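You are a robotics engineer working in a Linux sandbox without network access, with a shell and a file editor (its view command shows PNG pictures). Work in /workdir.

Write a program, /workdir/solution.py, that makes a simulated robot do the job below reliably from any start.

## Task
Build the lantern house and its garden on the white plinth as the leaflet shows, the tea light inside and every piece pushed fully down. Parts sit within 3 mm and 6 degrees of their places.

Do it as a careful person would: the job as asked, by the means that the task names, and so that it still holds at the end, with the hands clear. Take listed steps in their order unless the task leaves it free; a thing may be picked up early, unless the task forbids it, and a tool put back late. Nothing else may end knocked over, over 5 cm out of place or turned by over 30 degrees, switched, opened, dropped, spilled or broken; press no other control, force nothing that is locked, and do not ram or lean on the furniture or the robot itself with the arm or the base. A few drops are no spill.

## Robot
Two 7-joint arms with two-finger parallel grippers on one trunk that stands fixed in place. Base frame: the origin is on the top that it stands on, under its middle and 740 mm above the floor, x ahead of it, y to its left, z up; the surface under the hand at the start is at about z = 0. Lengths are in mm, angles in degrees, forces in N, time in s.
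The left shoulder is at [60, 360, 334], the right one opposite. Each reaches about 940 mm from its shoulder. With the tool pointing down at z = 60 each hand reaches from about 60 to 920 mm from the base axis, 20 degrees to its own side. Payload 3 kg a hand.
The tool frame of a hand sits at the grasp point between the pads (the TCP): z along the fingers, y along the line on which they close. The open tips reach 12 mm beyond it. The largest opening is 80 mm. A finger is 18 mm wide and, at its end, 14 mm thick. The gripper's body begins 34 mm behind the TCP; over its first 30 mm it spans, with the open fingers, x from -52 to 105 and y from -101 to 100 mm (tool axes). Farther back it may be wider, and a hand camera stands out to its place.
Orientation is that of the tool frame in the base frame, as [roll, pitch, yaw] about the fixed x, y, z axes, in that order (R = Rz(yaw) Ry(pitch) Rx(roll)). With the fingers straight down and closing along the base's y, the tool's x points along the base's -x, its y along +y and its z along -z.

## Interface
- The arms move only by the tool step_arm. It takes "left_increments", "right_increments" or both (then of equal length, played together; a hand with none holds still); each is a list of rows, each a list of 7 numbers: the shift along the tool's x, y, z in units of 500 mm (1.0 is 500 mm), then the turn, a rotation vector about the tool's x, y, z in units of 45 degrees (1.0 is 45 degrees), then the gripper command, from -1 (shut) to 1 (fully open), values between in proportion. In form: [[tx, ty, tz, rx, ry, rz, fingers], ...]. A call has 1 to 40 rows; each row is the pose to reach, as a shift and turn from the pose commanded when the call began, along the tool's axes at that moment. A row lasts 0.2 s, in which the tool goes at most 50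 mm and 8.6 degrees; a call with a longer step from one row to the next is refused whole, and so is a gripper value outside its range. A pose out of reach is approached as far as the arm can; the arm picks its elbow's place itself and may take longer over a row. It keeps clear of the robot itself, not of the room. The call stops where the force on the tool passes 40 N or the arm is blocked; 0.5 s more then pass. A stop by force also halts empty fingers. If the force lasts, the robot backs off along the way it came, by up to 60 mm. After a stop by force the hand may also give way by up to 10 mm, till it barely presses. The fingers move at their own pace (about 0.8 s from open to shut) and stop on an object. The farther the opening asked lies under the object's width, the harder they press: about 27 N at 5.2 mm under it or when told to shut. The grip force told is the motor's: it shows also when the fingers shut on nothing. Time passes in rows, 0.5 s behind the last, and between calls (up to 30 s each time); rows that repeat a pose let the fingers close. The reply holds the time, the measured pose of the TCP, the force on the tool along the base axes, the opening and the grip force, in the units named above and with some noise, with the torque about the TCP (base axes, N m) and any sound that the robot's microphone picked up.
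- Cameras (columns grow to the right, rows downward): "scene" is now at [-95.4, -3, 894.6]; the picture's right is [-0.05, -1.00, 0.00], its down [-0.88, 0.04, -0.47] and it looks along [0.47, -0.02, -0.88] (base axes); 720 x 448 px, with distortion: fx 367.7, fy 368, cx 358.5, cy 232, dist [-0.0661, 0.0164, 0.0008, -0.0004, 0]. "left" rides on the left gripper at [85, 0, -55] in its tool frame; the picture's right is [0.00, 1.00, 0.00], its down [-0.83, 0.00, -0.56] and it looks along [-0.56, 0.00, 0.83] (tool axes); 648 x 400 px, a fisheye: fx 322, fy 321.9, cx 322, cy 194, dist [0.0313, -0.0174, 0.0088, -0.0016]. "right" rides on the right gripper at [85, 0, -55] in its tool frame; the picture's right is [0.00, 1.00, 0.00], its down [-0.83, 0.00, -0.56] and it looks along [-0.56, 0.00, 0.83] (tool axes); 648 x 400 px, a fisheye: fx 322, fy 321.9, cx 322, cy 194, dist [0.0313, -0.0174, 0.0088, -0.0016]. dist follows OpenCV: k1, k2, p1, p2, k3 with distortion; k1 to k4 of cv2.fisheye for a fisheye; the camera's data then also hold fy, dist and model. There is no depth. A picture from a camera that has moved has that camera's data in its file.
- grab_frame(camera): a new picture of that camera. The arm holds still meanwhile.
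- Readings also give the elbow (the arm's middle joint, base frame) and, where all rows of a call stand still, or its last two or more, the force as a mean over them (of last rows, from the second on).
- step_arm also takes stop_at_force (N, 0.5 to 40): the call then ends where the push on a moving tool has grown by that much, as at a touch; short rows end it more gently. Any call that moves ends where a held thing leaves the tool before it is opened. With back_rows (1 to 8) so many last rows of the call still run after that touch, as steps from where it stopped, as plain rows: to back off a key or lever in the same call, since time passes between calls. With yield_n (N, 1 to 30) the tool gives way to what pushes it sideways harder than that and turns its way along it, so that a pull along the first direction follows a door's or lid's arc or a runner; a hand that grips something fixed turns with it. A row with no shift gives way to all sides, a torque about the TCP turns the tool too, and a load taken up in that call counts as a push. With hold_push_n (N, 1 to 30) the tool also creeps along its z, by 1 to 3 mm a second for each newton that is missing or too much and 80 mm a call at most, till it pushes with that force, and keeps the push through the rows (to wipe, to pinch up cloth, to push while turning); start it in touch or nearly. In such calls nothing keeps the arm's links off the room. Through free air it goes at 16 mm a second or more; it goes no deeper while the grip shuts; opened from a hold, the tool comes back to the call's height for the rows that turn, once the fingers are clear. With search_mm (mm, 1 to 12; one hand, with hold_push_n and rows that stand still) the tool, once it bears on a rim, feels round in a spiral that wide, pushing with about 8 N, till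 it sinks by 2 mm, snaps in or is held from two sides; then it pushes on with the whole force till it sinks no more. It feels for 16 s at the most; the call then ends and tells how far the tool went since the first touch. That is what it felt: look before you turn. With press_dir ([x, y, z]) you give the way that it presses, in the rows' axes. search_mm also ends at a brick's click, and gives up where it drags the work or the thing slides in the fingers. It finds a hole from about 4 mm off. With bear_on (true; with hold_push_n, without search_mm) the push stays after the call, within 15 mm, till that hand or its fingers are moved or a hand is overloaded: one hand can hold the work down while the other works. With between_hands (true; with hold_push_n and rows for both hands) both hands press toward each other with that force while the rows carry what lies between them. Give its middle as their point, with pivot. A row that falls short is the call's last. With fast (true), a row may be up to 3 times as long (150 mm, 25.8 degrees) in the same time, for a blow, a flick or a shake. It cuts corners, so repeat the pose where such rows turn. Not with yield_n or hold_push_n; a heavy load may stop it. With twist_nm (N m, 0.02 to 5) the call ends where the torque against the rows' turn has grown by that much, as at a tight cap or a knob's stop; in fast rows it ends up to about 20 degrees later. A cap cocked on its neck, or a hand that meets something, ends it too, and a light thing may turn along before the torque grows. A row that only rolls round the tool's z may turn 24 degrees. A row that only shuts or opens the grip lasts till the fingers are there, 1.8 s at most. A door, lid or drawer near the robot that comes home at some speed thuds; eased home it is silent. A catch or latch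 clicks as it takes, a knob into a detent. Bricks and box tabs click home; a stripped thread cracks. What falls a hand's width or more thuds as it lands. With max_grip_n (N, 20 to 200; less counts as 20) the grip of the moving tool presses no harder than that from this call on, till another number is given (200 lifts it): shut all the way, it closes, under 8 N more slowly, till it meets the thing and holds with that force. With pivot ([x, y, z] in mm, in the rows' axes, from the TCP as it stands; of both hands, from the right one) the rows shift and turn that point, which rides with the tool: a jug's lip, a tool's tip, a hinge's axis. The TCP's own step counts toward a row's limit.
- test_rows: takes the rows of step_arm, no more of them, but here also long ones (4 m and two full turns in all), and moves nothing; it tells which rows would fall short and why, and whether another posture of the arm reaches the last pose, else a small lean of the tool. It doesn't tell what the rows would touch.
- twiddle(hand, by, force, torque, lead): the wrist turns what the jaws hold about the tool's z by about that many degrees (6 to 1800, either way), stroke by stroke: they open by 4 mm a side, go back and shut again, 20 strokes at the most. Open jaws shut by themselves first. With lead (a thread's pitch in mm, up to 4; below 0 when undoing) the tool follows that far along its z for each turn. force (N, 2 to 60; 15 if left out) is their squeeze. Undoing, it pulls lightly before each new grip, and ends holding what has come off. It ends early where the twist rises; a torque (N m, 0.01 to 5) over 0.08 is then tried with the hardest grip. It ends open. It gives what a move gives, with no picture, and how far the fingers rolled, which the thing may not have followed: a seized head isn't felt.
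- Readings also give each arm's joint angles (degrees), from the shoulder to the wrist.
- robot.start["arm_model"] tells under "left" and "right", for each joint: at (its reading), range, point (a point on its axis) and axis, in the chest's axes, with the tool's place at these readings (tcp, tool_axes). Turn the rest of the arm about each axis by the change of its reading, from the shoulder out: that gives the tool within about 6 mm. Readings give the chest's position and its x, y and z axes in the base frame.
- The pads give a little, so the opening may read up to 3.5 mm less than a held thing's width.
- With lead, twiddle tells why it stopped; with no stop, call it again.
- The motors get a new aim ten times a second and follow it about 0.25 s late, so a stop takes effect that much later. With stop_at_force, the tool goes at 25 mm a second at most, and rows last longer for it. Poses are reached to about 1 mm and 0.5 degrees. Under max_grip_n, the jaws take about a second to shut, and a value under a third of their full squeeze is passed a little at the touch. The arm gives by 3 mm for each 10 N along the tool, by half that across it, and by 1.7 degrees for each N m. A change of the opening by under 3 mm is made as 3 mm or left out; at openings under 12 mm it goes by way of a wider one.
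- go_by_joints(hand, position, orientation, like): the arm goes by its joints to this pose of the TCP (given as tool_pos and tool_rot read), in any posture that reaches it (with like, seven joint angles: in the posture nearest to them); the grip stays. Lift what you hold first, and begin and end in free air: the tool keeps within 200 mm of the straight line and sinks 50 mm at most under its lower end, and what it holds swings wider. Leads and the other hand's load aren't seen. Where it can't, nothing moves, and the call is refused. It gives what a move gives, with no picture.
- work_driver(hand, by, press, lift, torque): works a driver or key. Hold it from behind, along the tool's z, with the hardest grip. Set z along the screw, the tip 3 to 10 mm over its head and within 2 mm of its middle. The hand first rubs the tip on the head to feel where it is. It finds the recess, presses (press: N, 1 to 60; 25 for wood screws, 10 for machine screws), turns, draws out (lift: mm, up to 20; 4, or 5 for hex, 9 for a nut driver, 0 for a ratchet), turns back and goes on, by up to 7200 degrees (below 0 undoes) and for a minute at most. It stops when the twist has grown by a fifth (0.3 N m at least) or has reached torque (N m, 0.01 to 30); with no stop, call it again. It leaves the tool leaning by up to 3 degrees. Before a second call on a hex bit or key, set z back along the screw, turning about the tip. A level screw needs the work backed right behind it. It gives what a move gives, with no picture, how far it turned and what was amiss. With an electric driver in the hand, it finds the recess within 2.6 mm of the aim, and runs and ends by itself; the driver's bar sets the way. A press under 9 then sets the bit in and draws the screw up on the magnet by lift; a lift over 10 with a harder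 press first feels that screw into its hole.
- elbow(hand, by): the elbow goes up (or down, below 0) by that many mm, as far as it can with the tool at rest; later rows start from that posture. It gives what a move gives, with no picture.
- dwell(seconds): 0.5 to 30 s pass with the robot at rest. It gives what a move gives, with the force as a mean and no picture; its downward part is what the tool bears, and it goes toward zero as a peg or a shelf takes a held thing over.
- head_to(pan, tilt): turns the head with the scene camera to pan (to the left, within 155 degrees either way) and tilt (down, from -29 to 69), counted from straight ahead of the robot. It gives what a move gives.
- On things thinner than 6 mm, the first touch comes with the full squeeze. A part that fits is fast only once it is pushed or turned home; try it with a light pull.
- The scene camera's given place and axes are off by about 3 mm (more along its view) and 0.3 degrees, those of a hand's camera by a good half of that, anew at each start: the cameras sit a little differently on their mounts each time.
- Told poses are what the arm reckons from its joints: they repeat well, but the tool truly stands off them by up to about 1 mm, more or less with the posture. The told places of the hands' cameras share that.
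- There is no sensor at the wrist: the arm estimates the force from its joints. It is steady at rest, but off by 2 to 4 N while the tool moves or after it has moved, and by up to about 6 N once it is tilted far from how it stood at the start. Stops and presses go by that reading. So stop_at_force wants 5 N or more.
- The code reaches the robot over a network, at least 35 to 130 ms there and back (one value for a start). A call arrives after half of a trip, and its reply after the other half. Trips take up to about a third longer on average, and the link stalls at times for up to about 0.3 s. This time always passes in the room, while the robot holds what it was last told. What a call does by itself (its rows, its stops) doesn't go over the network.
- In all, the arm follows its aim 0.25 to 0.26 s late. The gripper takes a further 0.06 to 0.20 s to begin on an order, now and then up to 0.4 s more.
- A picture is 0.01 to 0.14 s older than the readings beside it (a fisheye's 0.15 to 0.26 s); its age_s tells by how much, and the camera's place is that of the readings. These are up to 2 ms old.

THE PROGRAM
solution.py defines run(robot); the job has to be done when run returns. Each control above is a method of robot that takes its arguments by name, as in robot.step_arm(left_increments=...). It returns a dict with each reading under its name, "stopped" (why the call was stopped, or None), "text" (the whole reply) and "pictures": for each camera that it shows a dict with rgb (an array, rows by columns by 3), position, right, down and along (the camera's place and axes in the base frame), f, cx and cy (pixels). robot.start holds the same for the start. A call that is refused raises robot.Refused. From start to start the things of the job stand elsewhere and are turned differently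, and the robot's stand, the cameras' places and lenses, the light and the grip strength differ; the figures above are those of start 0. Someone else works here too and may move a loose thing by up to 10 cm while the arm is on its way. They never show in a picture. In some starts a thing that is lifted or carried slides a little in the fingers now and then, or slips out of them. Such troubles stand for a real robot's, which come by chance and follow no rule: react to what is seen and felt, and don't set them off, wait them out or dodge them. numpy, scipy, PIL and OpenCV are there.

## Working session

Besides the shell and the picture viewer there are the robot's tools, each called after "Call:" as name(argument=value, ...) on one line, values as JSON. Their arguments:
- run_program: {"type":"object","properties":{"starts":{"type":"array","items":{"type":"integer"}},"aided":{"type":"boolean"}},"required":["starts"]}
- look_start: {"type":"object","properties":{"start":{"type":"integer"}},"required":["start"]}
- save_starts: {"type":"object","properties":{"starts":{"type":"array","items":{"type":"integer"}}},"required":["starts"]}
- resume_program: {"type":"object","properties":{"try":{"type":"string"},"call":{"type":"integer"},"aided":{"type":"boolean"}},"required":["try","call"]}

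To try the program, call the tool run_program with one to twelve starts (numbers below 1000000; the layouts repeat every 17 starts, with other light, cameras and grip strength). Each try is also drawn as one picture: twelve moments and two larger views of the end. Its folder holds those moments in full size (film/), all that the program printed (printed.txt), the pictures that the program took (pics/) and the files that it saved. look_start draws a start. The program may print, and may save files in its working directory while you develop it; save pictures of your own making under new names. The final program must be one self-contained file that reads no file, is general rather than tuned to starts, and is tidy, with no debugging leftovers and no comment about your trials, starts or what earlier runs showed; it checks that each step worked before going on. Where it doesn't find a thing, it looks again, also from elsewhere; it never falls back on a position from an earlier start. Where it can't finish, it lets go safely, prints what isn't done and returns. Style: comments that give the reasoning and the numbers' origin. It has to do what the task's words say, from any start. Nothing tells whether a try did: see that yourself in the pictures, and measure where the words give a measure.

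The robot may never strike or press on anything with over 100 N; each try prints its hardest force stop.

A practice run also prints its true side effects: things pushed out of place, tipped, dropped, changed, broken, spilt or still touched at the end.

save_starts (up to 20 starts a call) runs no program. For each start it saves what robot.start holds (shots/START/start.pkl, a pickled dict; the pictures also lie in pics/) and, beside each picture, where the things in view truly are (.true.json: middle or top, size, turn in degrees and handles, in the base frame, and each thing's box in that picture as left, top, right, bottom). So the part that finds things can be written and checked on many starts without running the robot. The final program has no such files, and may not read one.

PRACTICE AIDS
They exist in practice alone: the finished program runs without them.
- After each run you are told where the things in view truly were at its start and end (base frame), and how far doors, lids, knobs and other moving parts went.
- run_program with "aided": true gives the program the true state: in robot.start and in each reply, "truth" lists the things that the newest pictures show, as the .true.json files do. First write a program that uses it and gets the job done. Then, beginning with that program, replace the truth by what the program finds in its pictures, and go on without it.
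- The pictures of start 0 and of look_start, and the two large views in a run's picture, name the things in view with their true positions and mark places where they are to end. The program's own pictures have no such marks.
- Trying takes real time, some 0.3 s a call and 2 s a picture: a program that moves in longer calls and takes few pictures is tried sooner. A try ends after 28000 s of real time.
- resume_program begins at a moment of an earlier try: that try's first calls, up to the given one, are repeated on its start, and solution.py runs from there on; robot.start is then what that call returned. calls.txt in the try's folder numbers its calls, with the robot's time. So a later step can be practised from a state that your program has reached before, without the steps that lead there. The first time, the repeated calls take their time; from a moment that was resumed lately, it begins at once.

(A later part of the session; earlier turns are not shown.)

```bash
cd /workdir; cat dev/e_job.py
```

```text
# ---------------------------------------------------------------------------
# Planning: which arm takes a part, with which grip, and how it sets it in
# ---------------------------------------------------------------------------

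STANDOFF = 55      # the hand camera has all of a part in sight from this far before the grip
HOVER = 30         # a part is measured this far above where it could first touch
LET_GO = 10        # how much wider than a part the fingers open to leave it
PASSING = 20       # the cost of passing a part to the other hand; an easy way costs about 2, a very tight one 10
EASY_MEETING = 10  # what the ways of both hands cost in an easy passing; that much is part of PASSING


@dataclass
class Way:
    """A straight run of one hand through some poses, and the posture that it begins in."""
    cost: float = np.inf
    posture: np.ndarray = None
    goals: list = None
    arm: Arm = None
    hold: np.ndarray = None  # the part's pose in the tool frame at the last pose
    width: float = 0.0
    opening: float = 0.0


def cheapest(ways):
    return min(ways, key=lambda way: way.cost, default=Way())


def tightness(points, opening, tools, least=1.5, dip=3):
    """A cost for how near the hand, less the last mm of its tips (dip), comes to the points or the table."""
    boxes = hand_boxes(opening)
    boxes[:2, 1, 2] -= dip
    gap = min(box_gap(boxes, np.vstack(apply(inverse(tools), points))),
              apply(np.array(tools), box_points(boxes, 300))[..., 2].min())
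    return np.inf if gap < least else max(0, 7 - gap) / 2


def roomy_grips(room, part, place, turns=(0,)):
    """(cost, grip, opening) for each grip that there is room for round the part in this place, the best first."""
    points, found = room.fine_points(part, spot(place, part.shape.centre), 260), []
    dip = 3 if np.ptp(part.shape.corners[:, 1]) < 5 else 0  # only for a plate do the tips go right down to the ground
    for turn, grip in itertools.product(turns, itertools.chain(*map(part.kind.twin_grips, part.kind.grips))):
        grip = replace(grip, tool=pose(yaw=turn) @ grip.tool)
        tool = place @ grip.tool
        if lean(tool @ DOWN) < 65:
            passed = [tool @ pose(z=-back) for back in (0, 15, 30, STANDOFF)] + [raised(tool, 20), raised(tool, 45)]
            # 10 mm a side forgive any error of measurement; 4 mm still do where there is no room.
            tight, opening = min((tightness(points, opening, passed, dip=dip) + cost, opening)
                                 for cost, opening in enumerate([min(grip.width + 20, 80), grip.width + 8]))
            if tight < np.inf:
                found.append((tight + grip.cost + lean(tool @ DOWN) / 30, grip, opening))
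    if part.kind.turns > 2 and len(found) < 15 and len(turns) == 1:  # a round part in a tight spot: every 5 degrees
        return roomy_grips(room, part, place, range(0, 30, 5))
    return sorted(found, key=lambda entry: entry[0])


def way_to_take(arm, part, cost, grip, opening):
    tool = part.pose @ grip.tool
    with arm.supposing(width=opening):
        goals = arm.way_in([tool @ pose(z=-STANDOFF), tool])
        strain, posture = arm.best_posture(goals)
    return Way(cost + strain, posture, goals, arm, inverse(grip.tool), grip.width, opening)


def way_to_seat(arm, part, hold, width, seat):
    """The way to set a part into its seat. Pushed from the side or off its middle, it would swing in the fingers."""
    ways, seat = [], arm.room.plinth.pose @ seat
    slant, lever = lean(hold @ DOWN), norm(inverse(hold)[:2, 3])
    if slant > (75 if lever < 12 else 55):
        return Way()
    points = arm.room.fine_points(part, seat[:3, 3], 260)
    for twin in part.kind.twins():
        tool = seat @ twin @ inverse(hold)
        tight = tightness(points, width + LET_GO, [raised(tool, height) for height in (0, 20, 45)])
        if tight < np.inf:
            with arm.supposing(load=part, hold=hold, width=width):
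                goals = arm.way_in([raised(tool, part.kind.entry + HOVER), tool])
                cost, posture = arm.best_posture(goals)
            ways.append(Way(cost + tight + slant / 8 + lever / 10, posture, goals, arm, hold @ inverse(twin), width))
    return cheapest(ways)


def seating_grips(arm, part, seat):
    """(cost, grip) for each grip with which this arm can set the part into its seat."""
    with arm.other.supposing(posture=arm.other.parked, load=None):
        costs = [way_to_seat(arm, part, inverse(grip.tool), grip.width, seat).cost for grip in part.kind.grips]
    return [(cost + grip.cost, twin) for cost, grip in zip(costs, part.kind.grips) if cost < np.inf
            for twin in part.kind.twin_grips(grip)]


def clear_grips(hold, width, wanted):
    """Those of the wanted grips that keep clear of a hand that holds the part so, the best first."""
    holder, found = box_points(np.vstack([hand_boxes(width), hand_boxes(width + LET_GO)[:4]]), 6), []
    for cost, grip in wanted:
        taken = hold @ grip.tool  # the taker's tool in the holder's frame
        passed = [taken @ pose(z=-back) for back in (0, 25, STANDOFF)] + [raised(taken, 25), raised(taken, STANDOFF)]
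        gap = box_gap(hand_boxes(grip.width + 20), np.vstack(apply(inverse(passed), holder)))
        if gap > 3:
            found.append((cost + max(0, 12 - gap) / 2, grip))
    return sorted(found, key=lambda entry: entry[0])


def offering_grips(kind, wanted):
    """(cost, grip) for each grip that leaves one of the wanted grips free for the other hand."""
    return [(cost + grip.cost, twin) for grip in kind.grips
            for cost, _ in clear_grips(inverse(grip.tool), grip.width, wanted)[:1] for twin in kind.twin_grips(grip)]


def ways_to_pass(giver, part, hold, width, wanted):
    """The giver's way to a meeting in free air, and the taker's way there to one of the wanted grips."""
    room, best = giver.room, (Way(), Way())
    # Best low and over bare table, where a part that slips does no harm.
    places = np.array(list(itertools.product((250, 320, 390), (-160, -80, 0, 80, 160), (170, 230, 300))), float)
    dislikes = places[:, 2] / 100 - np.minimum(cKDTree(room.points()[:, :2]).query(places[:, :2])[0], 60) / 40
    for cost, grip in clear_grips(hold, width, wanted)[:6]:
        # Both hands slant down alike toward the meeting, each from its own side.
        toward = (hold @ grip.tool)[:3, 2]
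        meeting = frame([0, 0, 0], toward - [0, 0, 1], -toward - [-0.01, 0, 1])
        level = frame([0, 0, 0], np.array([0, giver.side, 0]), [0, 0, 1])
        for i in RANDOM.permutation(len(places))[:24]:
            if cost + dislikes[i] + 7 < best[1].cost:
                yaw, roll = RANDOM.normal(size=2) * 25
                tool = pose(*places[i], yaw=yaw) @ level @ pose(yaw=roll) @ inverse(meeting)
                best = min(best, meet(giver, part, hold, width, tool, grip, cost + dislikes[i]), key=lambda ways: ways[1].cost)
    return best


def meet(giver, part, hold, width, tool, grip, cost):
    taker, goal, opening = giver.other, tool @ hold @ grip.tool, grip.width + 20
    with giver.supposing(load=part, hold=hold, width=width), taker.supposing(posture=taker.parked, width=opening):
        given = Way(*giver.best_posture([tool, tool @ pose(z=-STANDOFF)], 25), [tool], giver)
        if given.cost == np.inf or taker.hand_gap(goal[None], taker.obstacles(False))[0] < 25:
            return Way(), Way()
        with giver.supposing(posture=given.posture):
            goals = [goal @ pose(z=-STANDOFF - 50), goal @ pose(z=-STANDOFF), goal]
            taking, posture = taker.best_posture(goals, 15)
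    return given, Way(cost + given.cost + taking, posture, goals, taker, inverse(grip.tool), grip.width, opening)


def plan_pass(giver, seat, limit):
    """Ways to pass the held part on, if that costs less than the limit. It may have to change hands three times."""
    part, best = giver.load, (Way(), Way())
    for passes, seater in enumerate((giver.other, giver, giver.other), 1):
        if passes * PASSING + 2 < limit:
            wanted = seating_grips(seater, part, seat)
            for _ in range(passes - 1):
                wanted = offering_grips(part.kind, wanted)
            given, taken = ways_to_pass(giver, part, giver.hold, giver.grip_width, wanted)
            if passes * PASSING + taken.cost - EASY_MEETING < limit:
                best, limit = (given, taken), passes * PASSING + taken.cost - EASY_MEETING
    return best


def plan_pick(arms, part, seat):
    """The best way to take a part: to seat it, else to pass it on, else at least to lay it down elsewhere."""
    best, takes = Way(), []
    for choice, arm in itertools.product(roomy_grips(arms[0].room, part, part.pose), arms):
        if choice[0] + 2 < best.cost:
            with arm.other.supposing(posture=arm.other.parked):
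                way = way_to_take(arm, part, *choice)
                if way.cost + 1 < best.cost:
                    takes.append(way)
                    with arm.supposing(posture=way.posture):
                        onward = way_to_seat(arm, part, way.hold, way.width, seat)
                    best = cheapest([best, replace(way, cost=way.cost + onward.cost)])
    takes = sorted((way for way in takes if way.cost + PASSING < best.cost), key=lambda way: way.cost)[:12]
    wanted = {arm: seating_grips(arm.other, part, seat) for arm in arms if takes}
    if takes and best.cost == np.inf and not any(wanted.values()):
        raise Trouble(f"there was no room to set the {part.name} in")
    for way in takes:
        if way.cost + PASSING < best.cost:
            onward = ways_to_pass(way.arm, part, way.hold, way.width, wanted[way.arm])[1]
            best = cheapest([best, replace(way, cost=way.cost + PASSING + min(onward.cost - EASY_MEETING, 30))])
    return best


def plan_shove(arms, part):
    """A way for the shut fingers to push a part by its edge toward where there is more room."""
    room = arms[0].room
    place = room.settled(part, np.array([part.pose]), at_rest=False)[0]
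    own = apply(place, part.shape.dense)
    points = room.fine_points(part, part.centre, 320)
    standing = cKDTree(np.vstack([FEET, points[points[:, 2] > own[:, 2].min() + 3]]))
    choices, best = [], Way()
    for bearing in np.arange(0, 360, 20) + 20 * RANDOM.random():
        ahead = pose(yaw=bearing)[:3, 0]
        gaps = standing.query(own + np.arange(0, 61, 5)[:, None, None] * ahead)[0]
        # It may slide along what it touches now, but not run into anything more.
        touching = (gaps < 3).sum(1)
        last = np.argmax(np.r_[touching > 1.3 * touching[0] + 3, True]) - 1
        if last >= 3 and room.from_edge(own + 5 * last * ahead).min() > 50:
            then = roomy_grips(room, part, pose(*5 * last * ahead) @ place)
            choices.append((np.mean(300 / (gaps[last] + 10)) + 12 / (1 + len(then)), bearing, 5 * last))
    for (cost, bearing, length), _ in itertools.product(sorted(choices), range(80)):
        aside = RANDOM.normal() * part.shape.radius / 4
        lane = pose(*part.centre[:2], yaw=bearing) @ pose(y=aside)
        local = apply(inverse(lane), own)
        rear = local[np.argsort(local[:, 0] + 100 * np.maximum(np.abs(local[:, 1]) - 6, 0))[:15]]
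        # The shut tips start 5 mm behind the part and 2 mm above its underside.
        tool = pose(pitch=RANDOM.normal() * 20, yaw=RANDOM.random() * 360) @ DOWN
        tips = apply(tool, box_points(hand_boxes(0)[:2], 300))
        tips = tips[np.argsort(tips[:, 2])[:8]]
        tool = lane @ pose(rear[0, 0] - 5 - tips[:, 0].max(), -tips[:4, 1].mean(), rear[:, 2].min() + 2 - tips[0, 2]) @ tool
        passed = [raised(tool, HOVER)] + [pose(*lane[:3, 0] * (length + 10) * share) @ tool for share in (0, 0.5, 1)]
        cost += (abs(aside) / 10 + lean(tool @ DOWN) / 20 + tightness(own, 0, passed[:2])
                 + tightness(points, 0, [raised(tool, -2) for tool in passed]))
        for arm in arms:
            if cost + 2 < best.cost:
                with arm.supposing(width=0), arm.other.supposing(posture=arm.other.parked):
                    goals = arm.way_in(passed)
                    strain, posture = arm.best_posture(goals)
                best = cheapest([best, Way(cost + strain, posture, goals, arm)])
    return best


# ---------------------------------------------------------------------------
# Looking
# ---------------------------------------------------------------------------

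# The pads fix a part's place across them and its turn against them; it can slide and swing between them.
IN_HAND = (4, 0.6, 4, 1.5, 6, 1.5)
# A hand camera makes out a part up to about 150 mm from where it aims, so these spots cover the table.
SPOTS = [(x, y, 30.0) for x, y in ((200, 300), (420, -300), (420, 300), (200, -300), (400, 0), (180, 0),
                                   (560, -430), (560, 430), (330, -560), (330, 560))]


class Eyes:
    def __init__(self, robot, room, arms):
        self.robot, self.room, self.arms = robot, room, arms
        self.cameras = {name: Camera(name, picture) for name, picture in robot.start["pictures"].items()}
        self.pan = None  # of the head, as last commanded

    def look(self, *names):
        """Views of these cameras. The wait lets the arms settle and outlasts a picture's age."""
        self.arms[0].call(self.robot.dwell, seconds=0.5)
        views = []
        for name in names:
            picture = self.robot.grab_frame(camera=name)["pictures"][name]
            robot = [shape for arm in self.arms for shape in arm.shapes(picture["position"], arm.name == name)]
            views.append(View(self.cameras[name], picture, robot + [(HEAD_SHAPE, self.room.head)]))
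        return views

    def aim(self, arm, points, ranges, slopes, dislike, thing=None):
        """Brings a hand camera to where it has the points in sight; dislike rates the direction toward it."""
        middle, other = points.mean(0), arm.other
        points = points[::len(points) // 14 + 1]
        screens = cKDTree(np.vstack([self.room.fine_points(thing, middle, 450),
                                     apply(other.tool, box_points(hand_boxes(other.width), 6))]))
        choices = []
        for distance, slope, bearing in itertools.product(ranges, slopes, range(0, 360, 20)):
            toward = pose(pitch=-slope, yaw=bearing)[:3, 0]
            eye = middle + distance * toward
            sight = points[:, None] + unit(eye - points)[:, None] * np.arange(9, distance - 60, 6)[:, None]
            hidden = np.isfinite(screens.query(sight, distance_upper_bound=4.5)[0]).any(1).mean()
            cost = (dislike(toward) + 6 * hidden + distance / 100 + abs(slope - slopes[0]) / 20
                    + norm(eye[:2] - arm.chain.point[0, :2]) / 500)
            # With the picture upside down the hand is upright, and above the line of sight.
            choices.append((cost, frame(eye, -toward, np.cross(toward, [0, 0, 1])) @ inverse(arm.mount)))
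        choices.sort(key=lambda choice: choice[0])
        gaps, ways = arm.hand_gap(np.array([tool for _, tool in choices]), arm.obstacles()), [Way()] * 2
< truncated lines 262-418 >
...thing.pose, ON_TABLE) for thing in also}}
            results.append((fit(backdrops, loose)[part], part.pose))
            results.sort(key=lambda result: -result[0].merit)

        consider(arm.tool @ arm.hold)
        for spread in (1, 2.5, 4):
            if results[0][0].edges < 0.8:
                consider(climb(patches, behind, arm.tool @ arm.hold, arm.tool, np.multiply(spread, (3, 0, 3, 0, 6, 0))))
        for _ in range(6):  # the two edges of a rim can be mistaken for each other, so the fit starts again near by
            if results[0][0].edges < 0.8:
                consider(arm.tool @ twist(0.4 * RANDOM.normal(size=6) * IN_HAND) @ inverse(arm.tool) @ results[0][1])
        verdict, part.pose = results[0]
        self.verdict = verdict  # DEV
        if not verdict.good:
            raise Trouble(f"the {part.name} is not to be made out in the fingers")
        arm.hold = inverse(arm.tool) @ part.pose


# ---------------------------------------------------------------------------
# The job
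# ---------------------------------------------------------------------------

class Job:
    def __init__(self, robot):
        self.robot, self.room = robot, Room()
        left, right = self.arms = [Arm(robot, name, self.room) for name in ("left", "right")]
        left.other, right.other = right, left
        self.eyes = Eyes(robot, self.room, self.arms)
        self.knocked = False  # whether what stands on the plinth may have been knocked since it was checked

    def open_steps(self):
        seated = self.room.riders(self.room.plinth)
        return [(kind, seat) for kind, seat in STEPS if not any(part.place is seat for part in seated)]

    def persist(self, action, tries):
        for remaining in reversed(range(tries)):
            try:
                return action()
            except (Trouble, self.robot.Refused) as trouble:
                if not remaining:
                    raise
                print(f"Trying again, as {trouble}.")

    def build(self):
        self.persist(self.eyes.survey, 3)
        for _ in range(len(STEPS) + 5):  # a part that is knocked out of its seat takes a further step
            self.persist(self.step, 12)
            if not self.open_steps():
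                self.persist(self.eyes.inspect, 2)
            if not self.open_steps():
                return
        raise Trouble("the parts do not stay in their places")

    def step(self):
        """Brings the next part into its seat, from whatever state the last try has left."""
        for arm in self.arms:
            if arm.load is not None and not arm.grips():
                self.follow_fall(arm)
        self.eyes.refresh()
        if self.knocked:
            self.knocked = False
            self.eyes.inspect()
        kind, seat = self.open_steps()[0]
        self.make_way(kind, seat)
        arm = next((arm for arm in self.arms if arm.load is not None), None) or self.pick(kind, seat)
        if arm.load.kind is not kind:
            self.set_down(arm)
            raise Trouble(f"the {kind.name} has to go in first")
        while arm.load is not None:
            arm.tries += 1
            if arm.tries > 4:
                self.set_down(arm)
                raise Trouble(f"the {kind.name} needs a new grip")
            way = way_to_seat(arm, arm.load, arm.hold, arm.grip_width, seat)
            for _ in range(3):
                given, taken = plan_pass(arm, seat, way.cost)
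                if taken.arm is None:
                    break
                arm = self.pass_on(given, taken)
                way = way_to_seat(arm, arm.load, arm.hold, arm.grip_width, seat)
            if way.cost == np.inf:
                self.set_down(arm)
                raise Trouble(f"the {kind.name} lay badly in the fingers")
            self.put_in(way, seat)

    def make_way(self, kind, seat):
        """Turns the head if its bracket keeps both hands from the seat."""
        room, costs = self.room, {}
        if norm((room.plinth.pose @ seat)[:2, 3]) < 230:  # bracket and hand together reach no farther
            part = next(part for part in room.parts if part.kind is kind and part.base is not room.plinth)
            for pan in (0, 90, -90):
                if min(costs.values(), default=np.inf) > 12:
                    room.head = pose(yaw=pan)
                    costs[pan] = min((cost for arm in self.arms for cost, _ in seating_grips(arm, part, seat)),
                                     default=np.inf)
            room.head = np.eye(4)
            self.eyes.turn_head(min(costs, key=costs.get))

    def follow_fall(self, arm):
        """Finds a part that has slipped out, beginning under the hand."""
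        part = arm.forget_load()
        part.pose = self.room.settled(part, part.pose[None], at_rest=True)[0]
        self.knocked |= norm(part.centre - self.room.plinth.centre) < 220
        arm.fingers(80 if arm.tool[2, 3] > 220 else 20)
        arm.rise()
        self.eyes.examine(part)

    def pick(self, kind, seat):
        parts = [part for part in self.room.parts if part.kind is kind and part.base is not self.room.plinth]
        # One that has left its holder comes first, as it may lie in the way.
        for part in sorted(parts, key=lambda part: part.base is not None):
            views = self.eyes.examine(part)
            way = plan_pick(self.arms, part, seat)
            if way.cost < np.inf:
                break
        else:
            if part.base is None:
                self.shove(part)
            raise Trouble(f"there was no room to grip the {kind.name}")
        arm, planned = way.arm, part.pose
        arm.other.park()
        self.approach(way)
        # Someone may have moved it while the arm was on its way.
        last = self.eyes.look(arm.name)
        (self.room.sits if part.base else self.room.remeasure)(part, views + last)
        verdict = judge(part, self.room.backdrops(last, [part]))
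        self.last = verdict  # DEV
        if verdict.edges < 0.35 or kind.apart(planned, part.pose)[0] > 5:
            arm.line(way.goals[0], 15)
            raise Trouble(f"the {part.name} has moved")
        self.take(way, part)
        arm.line(raised(arm.tool, 20), 5)
        arm.rise()
        arm.check_grip()
        return arm

    def shove(self, part):
        """Pushes a part gently out of a tight spot."""
        way = plan_shove(self.arms, part)
        if way.cost < np.inf:
            arm, (above, start, _, end) = way.arm, way.goals[-4:]
            arm.other.park()
            arm.fingers(0)
            arm.travel(way.posture)
            arm.move(above, 15)
            arm.line(start, 4, stop_at_force=5)
            if apart(arm.tool, start)[0] < 3:
                arm.line(raised(end, arm.tool[2, 3] - start[2, 3]), 4, stop_at_force=5)
                arm.line(pose(*3 * unit(start[:3, 3] - end[:3, 3])) @ arm.tool)
            arm.line(raised(arm.tool, HOVER), 8)

    def approach(self, way):
        """Goes to a way's last pose but one."""
        if way.cost == np.inf:
            raise Trouble("there is no free way for the hand")
        if way.opening:
            way.arm.fingers(way.opening)
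        way.arm.travel(way.posture)
        way.arm.move(way.goals[-2], 15)

    def take(self, way, part):
        arm, goal = way.arm, part.pose @ inverse(way.hold)
        start = arm.tool
        arm.move(goal @ pose(z=-35), 15)
        arm.line(goal, 5, stop_at_force=8)
        miss = between(goal, arm.tool)
        if norm(miss[:3]) > 3:
            arm.line(start, 10)
            raise Trouble(f"the fingers met something on their way to the {part.name}")
        arm.fingers(0)
        part.base, arm.grip_width = None, way.width
        if not arm.grips():
            arm.fingers(way.opening)
            arm.line(start, 10)
            raise Trouble(f"the fingers missed the {part.name}")
        # Closing centres the part and squares it to the pads.
        arm.load, arm.hold, arm.tries = part, twist(-miss * [1, 0, 1, 0, 1, 0]) @ way.hold, 0
        part.held = True

    def pass_on(self, given, taken):
        """Hands the held part to the other arm, and gives that arm."""
        giver, taker, part = given.arm, taken.arm, given.arm.load
        giver.travel(given.posture)
        giver.check_grip()
        self.approach(taken)
        views = self.eyes.look(giver.name, taker.name)
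        try:
            giver.check_grip()
            self.eyes.measure_hold(giver, views)
            self.take(taken, part)
        except Trouble:
            taker.line(taken.goals[0], 15)
            raise
        giver.load = None
        giver.fingers(giver.width + LET_GO)
        giver.move(giver.tool @ pose(z=-STANDOFF), 10)
        taker.line(taker.tool @ pose(z=-STANDOFF), 15)
        giver.travel(giver.parked)
        taker.check_grip()
        return taker

    def put_in(self, way, seat):
        """Seats the held part and checks it. If it has slid too far for this way, it stays in the hand."""
        self.approach(way)
        arm, plinth = way.arm, self.room.plinth
        part, arm.hold = arm.load, way.hold
        arm.check_grip()
        arm.rehearse(way.goals[-1])
        # The hand's own camera sees a plate only edge on, so the other hand's watches it from the side.
        with arm.supposing(claims=list(arm.chain.solve(way.goals[-1], arm.posture[None], 12)[0])):
            watched = self.eyes.aim(arm.other, part.points, (250, 290, 340, 400), (28, 20, 38),
                                    lambda toward: -3 * min(abs(toward @ arm.tool[:3, 1]), 0.7), part)
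        cameras = [arm.other.name, arm.name] if watched else [arm.name]
        for _ in range(2):
            views = self.eyes.look(*cameras)
            arm.check_grip()
            if not self.room.remeasure(plinth, views):
                raise Trouble("the plinth has moved")
            self.eyes.measure_hold(arm, views, [plinth])
            self.room.carry_riders(plinth)
            goal = plinth.pose @ seat @ inverse(arm.hold)
            distance, angle = apart(goal, way.goals[-1])
            tight = tightness(self.room.fine_points(part, goal[:3, 3], 260), arm.width + LET_GO, [goal], 0.3)
            if distance > 12 or angle > 5 or tight == np.inf:
                print('  slid')  # DEV
                return arm.other.park()
            if self.insert(arm, goal):
                break
            arm.line(raised(arm.tool, way.goals[-2][2, 3] - arm.tool[2, 3]), 4)
        else:
            self.knocked = True
            raise Trouble(f"the {part.name} does not go in")
        arm.forget_load()
        part.base, part.place = plinth, seat
        arm.fingers(arm.width + LET_GO)
        arm.line(raised(arm.tool, STANDOFF), 8)
        if not self.room.sits(part, self.eyes.look(*cameras)):
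            arm.rise()
            self.eyes.examine(part)
        arm.other.park()
        if part.base is None:
            raise Trouble(f"the {part.name} does not sit in its place")

    def insert(self, arm, goal):
        """Lowers the part and pushes it home; tells whether it went all the way down."""
        kind, down = arm.load.kind, (-goal[2, :3]).tolist()
        along, across = 1.5 * (goal @ arm.hold)[:3, :2].T
        # A search spiral (None) finds a fixed slot, but drags a loose one along, which is then tried for from either
        # side. It also tilts a tall part on a peg in the fingers, so with a round part it comes last.
        asides = [along, -along, across, -across, None] if kind.turns > 2 else [None, across, -across]

        def height():
            return arm.tool[2, 3] - goal[2, 3]

        def lift_to(aside):
            arm.line(raised(arm.tool, 4), 2)
            arm.line(raised(pose(*aside) @ goal, height()), 2)

        def lower():
            arm.line(raised(arm.tool, -max(height(), 0)), 4, stop_at_force=6)

        arm.move(raised(goal, kind.entry + 15), 10)
        arm.move(raised(goal, kind.entry + 3), 4)
        arm.line(goal, 4, stop_at_force=6)
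        while height() > 2.5:
            # The plinth slides from about 5 N on, so the part is coaxed in with no more than that.
            before = height()
            arm.follow([arm.tool] * 8, hold_push_n=5, press_dir=down)
            if height() < before - 1:
                lower()
            elif not asides:
                lift_to([0, 0, 0])
                return False
            elif (aside := asides.pop(0)) is None:
                arm.follow([arm.tool] * 3, hold_push_n=8, search_mm=3, press_dir=down)
            else:
                lift_to(aside)
                lower()
            arm.check_grip()
        # The arm gives by 3 mm for 10 N, so aiming that much too deep, slowly, is a firm push without a blow.
        aim = min(height(), 0) - 3
        arm.line(raised(arm.tool, aim - height()), 1)
        home = height() < 2.5
        arm.line(raised(arm.tool, height() - aim - 1), 1)  # rows count from the aim, so this leaves a light push
        return home

    def set_down(self, arm):
        """Lays the part on an open spot of the table and lets go of it."""
        room, part = self.room, arm.load
        spots = GROUND[::10, ::10].reshape(-1, 3)
        spots = spots[room.from_edge(spots) > 150]
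        space = np.minimum(cKDTree(room.points()[:, :2]).query(spots[:, :2])[0], 120)
        low, best = apply(DOWN, arm.outline())[:, 2].min(), Way()
        for cost, x, y in sorted(zip(norm(spots - arm.tool[:3, 3], axis=1) / 100 + (120 - space) / 8, *spots.T[:2]))[:150]:
            cost += abs(y) / 200  # best where both arms reach it
            if cost + 1 < best.cost:
                goal = pose(x, y, -low, yaw=RANDOM.normal() * 60) @ DOWN
                goals = arm.way_in([raised(goal, HOVER), goal])
                strain, posture = arm.best_posture(goals)
                cost += strain + tightness(room.fine_points(part, goal[:3, 3], 260), 80, [raised(goal, 3)])
                best = cheapest([best, Way(cost, posture, goals, arm)])
        self.approach(best)
        arm.line(raised(best.goals[-1], 1), 2, stop_at_force=5)
        arm.forget_load()
        arm.fingers(arm.width + 30)
        arm.line(raised(arm.tool, STANDOFF), 8)

    def stand_back(self):
        """Lets go of whatever is held and takes the hands clear."""
        for arm in sorted(self.arms, key=lambda arm: arm.load is not None):
            with contextlib.suppress(Trouble, self.robot.Refused):
                if arm.load is not None and arm.grips():
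                    arm.rise()
                    self.set_down(arm)
                arm.park()


def run(robot):
    job = Job(robot)
    try:
        job.build()
        report = "The lantern house and its garden are built."
    except (Trouble, robot.Refused) as trouble:
        report = f"Stopped, as {trouble}. Not done: {', '.join(kind.name for kind, _ in job.open_steps())}."
    job.stand_back()
    print(report)
```

```bash
cd /workdir; sed -n 255,425p dev/e_job.py
```

```text
            hidden = np.isfinite(screens.query(sight, distance_upper_bound=4.5)[0]).any(1).mean()
            cost = (dislike(toward) + 6 * hidden + distance / 100 + abs(slope - slopes[0]) / 20
                    + norm(eye[:2] - arm.chain.point[0, :2]) / 500)
            # With the picture upside down the hand is upright, and above the line of sight.
            choices.append((cost, frame(eye, -toward, np.cross(toward, [0, 0, 1])) @ inverse(arm.mount)))
        choices.sort(key=lambda choice: choice[0])
        gaps, ways = arm.hand_gap(np.array([tool for _, tool in choices]), arm.obstacles()), [Way()] * 2
        for (cost, tool), gap in zip(choices, gaps):
            if gap > 30 and cost + 0.6 < ways[1].cost:
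                strain, posture = arm.best_posture([tool], 28)
                ways = sorted(ways + [Way(cost + strain / 2, posture)], key=lambda way: way.cost)
        for way in ways[:4]:
            with contextlib.suppress(Trouble):
                if way.cost < np.inf:
                    arm.travel(way.posture)
                    return True
        return False

    def views_round(self, arm, points, count, ranges, slopes, dislike=lambda toward: 0, thing=None):
        """Views of the points from up to so many sides."""
        views = []
        arm.other.park()
        for _ in range(count):
            taken = [unit((view.eye - points.mean(0))[:2]) for view in views]
            if self.aim(arm, points, ranges, slopes,
                        lambda toward: dislike(toward) + sum(4 * max(0, unit(toward[:2]) @ old) for old in taken), thing):
                views += self.look(arm.name)
        return views

    def close_views(self, points, *how, **more):
        """Such views by the empty hand that is best placed for them."""
        for arm in sorted(self.arms, key=lambda arm: -arm.side * points[:, 1].mean()):
            views = [] if arm.load else self.views_round(arm, points, *how, **more)
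            if views:
                return views
        return []

    def turn_head(self, pan):
        if pan != self.pan:
            self.arms[0].call(self.robot.head_to, pan=pan, tilt=63)
            self.pan, self.room.head = pan, pose(yaw=pan)

    def park_arms(self):
        for arm in sorted(self.arms, key=lambda arm: arm.load is not None):
            arm.park()

    def overview(self):
        self.park_arms()
        self.turn_head(0)
        return self.look("scene")

    def survey(self):
        """Clears the scene camera's view, finds everything and calibrates the cameras."""
        room = self.room
        for arm in self.arms:
            arm.move(raised(arm.tool, max(0, 370 - arm.tool[2, 3])))
        for arm in self.arms:
            arm.travel(arm.parked)
        self.turn_head(0)
        scene = self.look("scene")
        room.find_table(*scene)
        for base in [base for base in room.bases if not room.remeasure(base, scene, anywhere=True)]:
            self.find(base)
        room.floor = 120.0  # the loose parts are not known yet, but none is taller
        self.calibrate(scene)
        loose = [part for part in room.parts if part.base is None]
        for part in loose:
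            room.remeasure(part, scene, anywhere=True)
        # From afar one small part can pass for another, so each is checked from close by.
        for part in loose:
            with contextlib.suppress(Trouble):  # it is sought again when its turn comes
                self.examine(part)
        room.floor = 0.0

    def calibrate(self, views):
        """The plinth, seen from all round, tells how each camera sits on its mount."""
        room, plinth = self.room, self.room.plinth
        for arm in self.arms:
            views = views + self.views_round(arm, plinth.points, 3, (270, 310), (56, 66), thing=plinth)
        doubts = {camera: camera.doubt for camera in self.cameras.values()}
        doubts.update({view: np.array([0.5, 0.5, 0.5, 0.05, 0.05, 0.05]) for view in views})
        room.remeasure(plinth, views)
        for _ in range(2):
            adjust(room.backdrops(views, [plinth]), {plinth: (plinth.pose, ON_TABLE)}, doubts)
        if not judge(plinth, room.backdrops(views, [plinth])).good:
            for camera in self.cameras.values():
                camera.correction = np.eye(4)
            raise Trouble("the views of the plinth do not agree")
        for camera in self.cameras.values():
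            camera.doubt = np.array([1, 1, 1, 0.1, 0.1, 0.1]) * (0.8 if camera.fisheye else 2)
        for base in room.bases[1:]:
            room.remeasure(base, views[:1])

    def refresh(self):
        """Checks from above that all is where it was, and follows up what is not."""
        room, scene = self.room, self.overview()
        for base in room.bases:
            if base.pose is None or not (room.stays(base, scene) or room.remeasure(base, scene, anywhere=True)):
                self.find(base)
        for part in [part for part in room.known(room.bases) if not part.held and not room.stays(part, scene)]:
            with contextlib.suppress(Trouble):
                self.examine(part)

    def inspect(self):
        """Checks from all round that the parts on the plinth still sit in their places."""
        plinth = self.room.plinth
        views = self.close_views(spot(plinth.pose, [0, 0, 50])[None], 4, (290, 330, 370), (42, 52, 62))
        for part in self.room.riders(plinth):
            if views and self.room.sits(part, views) is False:
                self.examine(part)
        self.park_arms()

    def examine(self, part):
        """Measures a part from close by, and seeks it if it is gone. Gives the views that show it."""
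        if part.base is not None:
            normal = part.pose[:3, 1]
            for count in (1, 3):
                views = self.close_views(part.points, count, (200, 250, 300), (50, 38, 62),
                                         lambda toward: -3 * abs(toward @ normal), part)
                sits = self.room.sits(part, views) if views else None
                if sits or (sits is None and count > 1):
                    return views
            part.base = None
        return (part.pose is not None and self.track(part)) or self.find(part)

    def track(self, thing):
        """Close views of a thing, moved on till it lies where they aim; none if it is not in sight."""
        ranges = np.add((170, 220, 270), thing.shape.radius)
        for _ in range(3):
            aim, views = thing.centre, self.close_views(thing.points, 2, ranges, (44, 56, 68), thing=thing)
            if not views or self.room.locate(thing, views, anywhere=True).edges < 0.45:
                break
            if norm(thing.centre - aim) < 50 and self.room.remeasure(thing, views):
                return views
        return []

    def find(self, thing):
        """Seeks a thing where the scene camera suspects it, then with a hand camera all over the table."""
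        room, floor = self.room, self.room.floor
        spots = sorted(SPOTS, key=lambda place: 0 if thing.pose is None else norm(place - thing.centre))
        room.floor = max(floor, 70)  # lying about unseen, a part may be as tall as that
        try:
            for place in [None, *spots]:
                thing.pose = None
                views = self.close_views(np.array([place]), 2, (330, 420), (62, 74)) if place else self.overview()
                if views and room.locate(thing, views, anywhere=True).edges > 0.35:
                    views = self.track(thing)
                    if views:
                        return views
        finally:
            room.floor = floor
        thing.pose = None
        room.carry_riders(thing)
        raise Trouble(f"the {thing.name} is not to be seen")

    def measure_hold(self, arm, views, also=()):
        """Finds how the part lies in the fingers now, since it may have slid. Other things are fitted along."""
        part, results = arm.load, []
        backdrops = self.room.backdrops(views, [part, *also])
        patches, behind = Patches([(part.shape, np.eye(4))], 450), [backdrop.with_things(also) for backdrop in backdrops]

        def consider(guess):
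            part.pose = guess
            loose = {part: (arm.tool, IN_HAND), **{thing: (thing.pose, ON_TABLE) for thing in also}}
            results.append((fit(backdrops, loose)[part], part.pose))
            results.sort(key=lambda result: -result[0].merit)

        consider(arm.tool @ arm.hold)
        for spread in (1, 2.5, 4):
            if results[0][0].edges < 0.8:
                consider(climb(patches, behind, arm.tool @ arm.hold, arm.tool, np.multiply(spread, (3, 0, 3, 0, 6, 0))))
```

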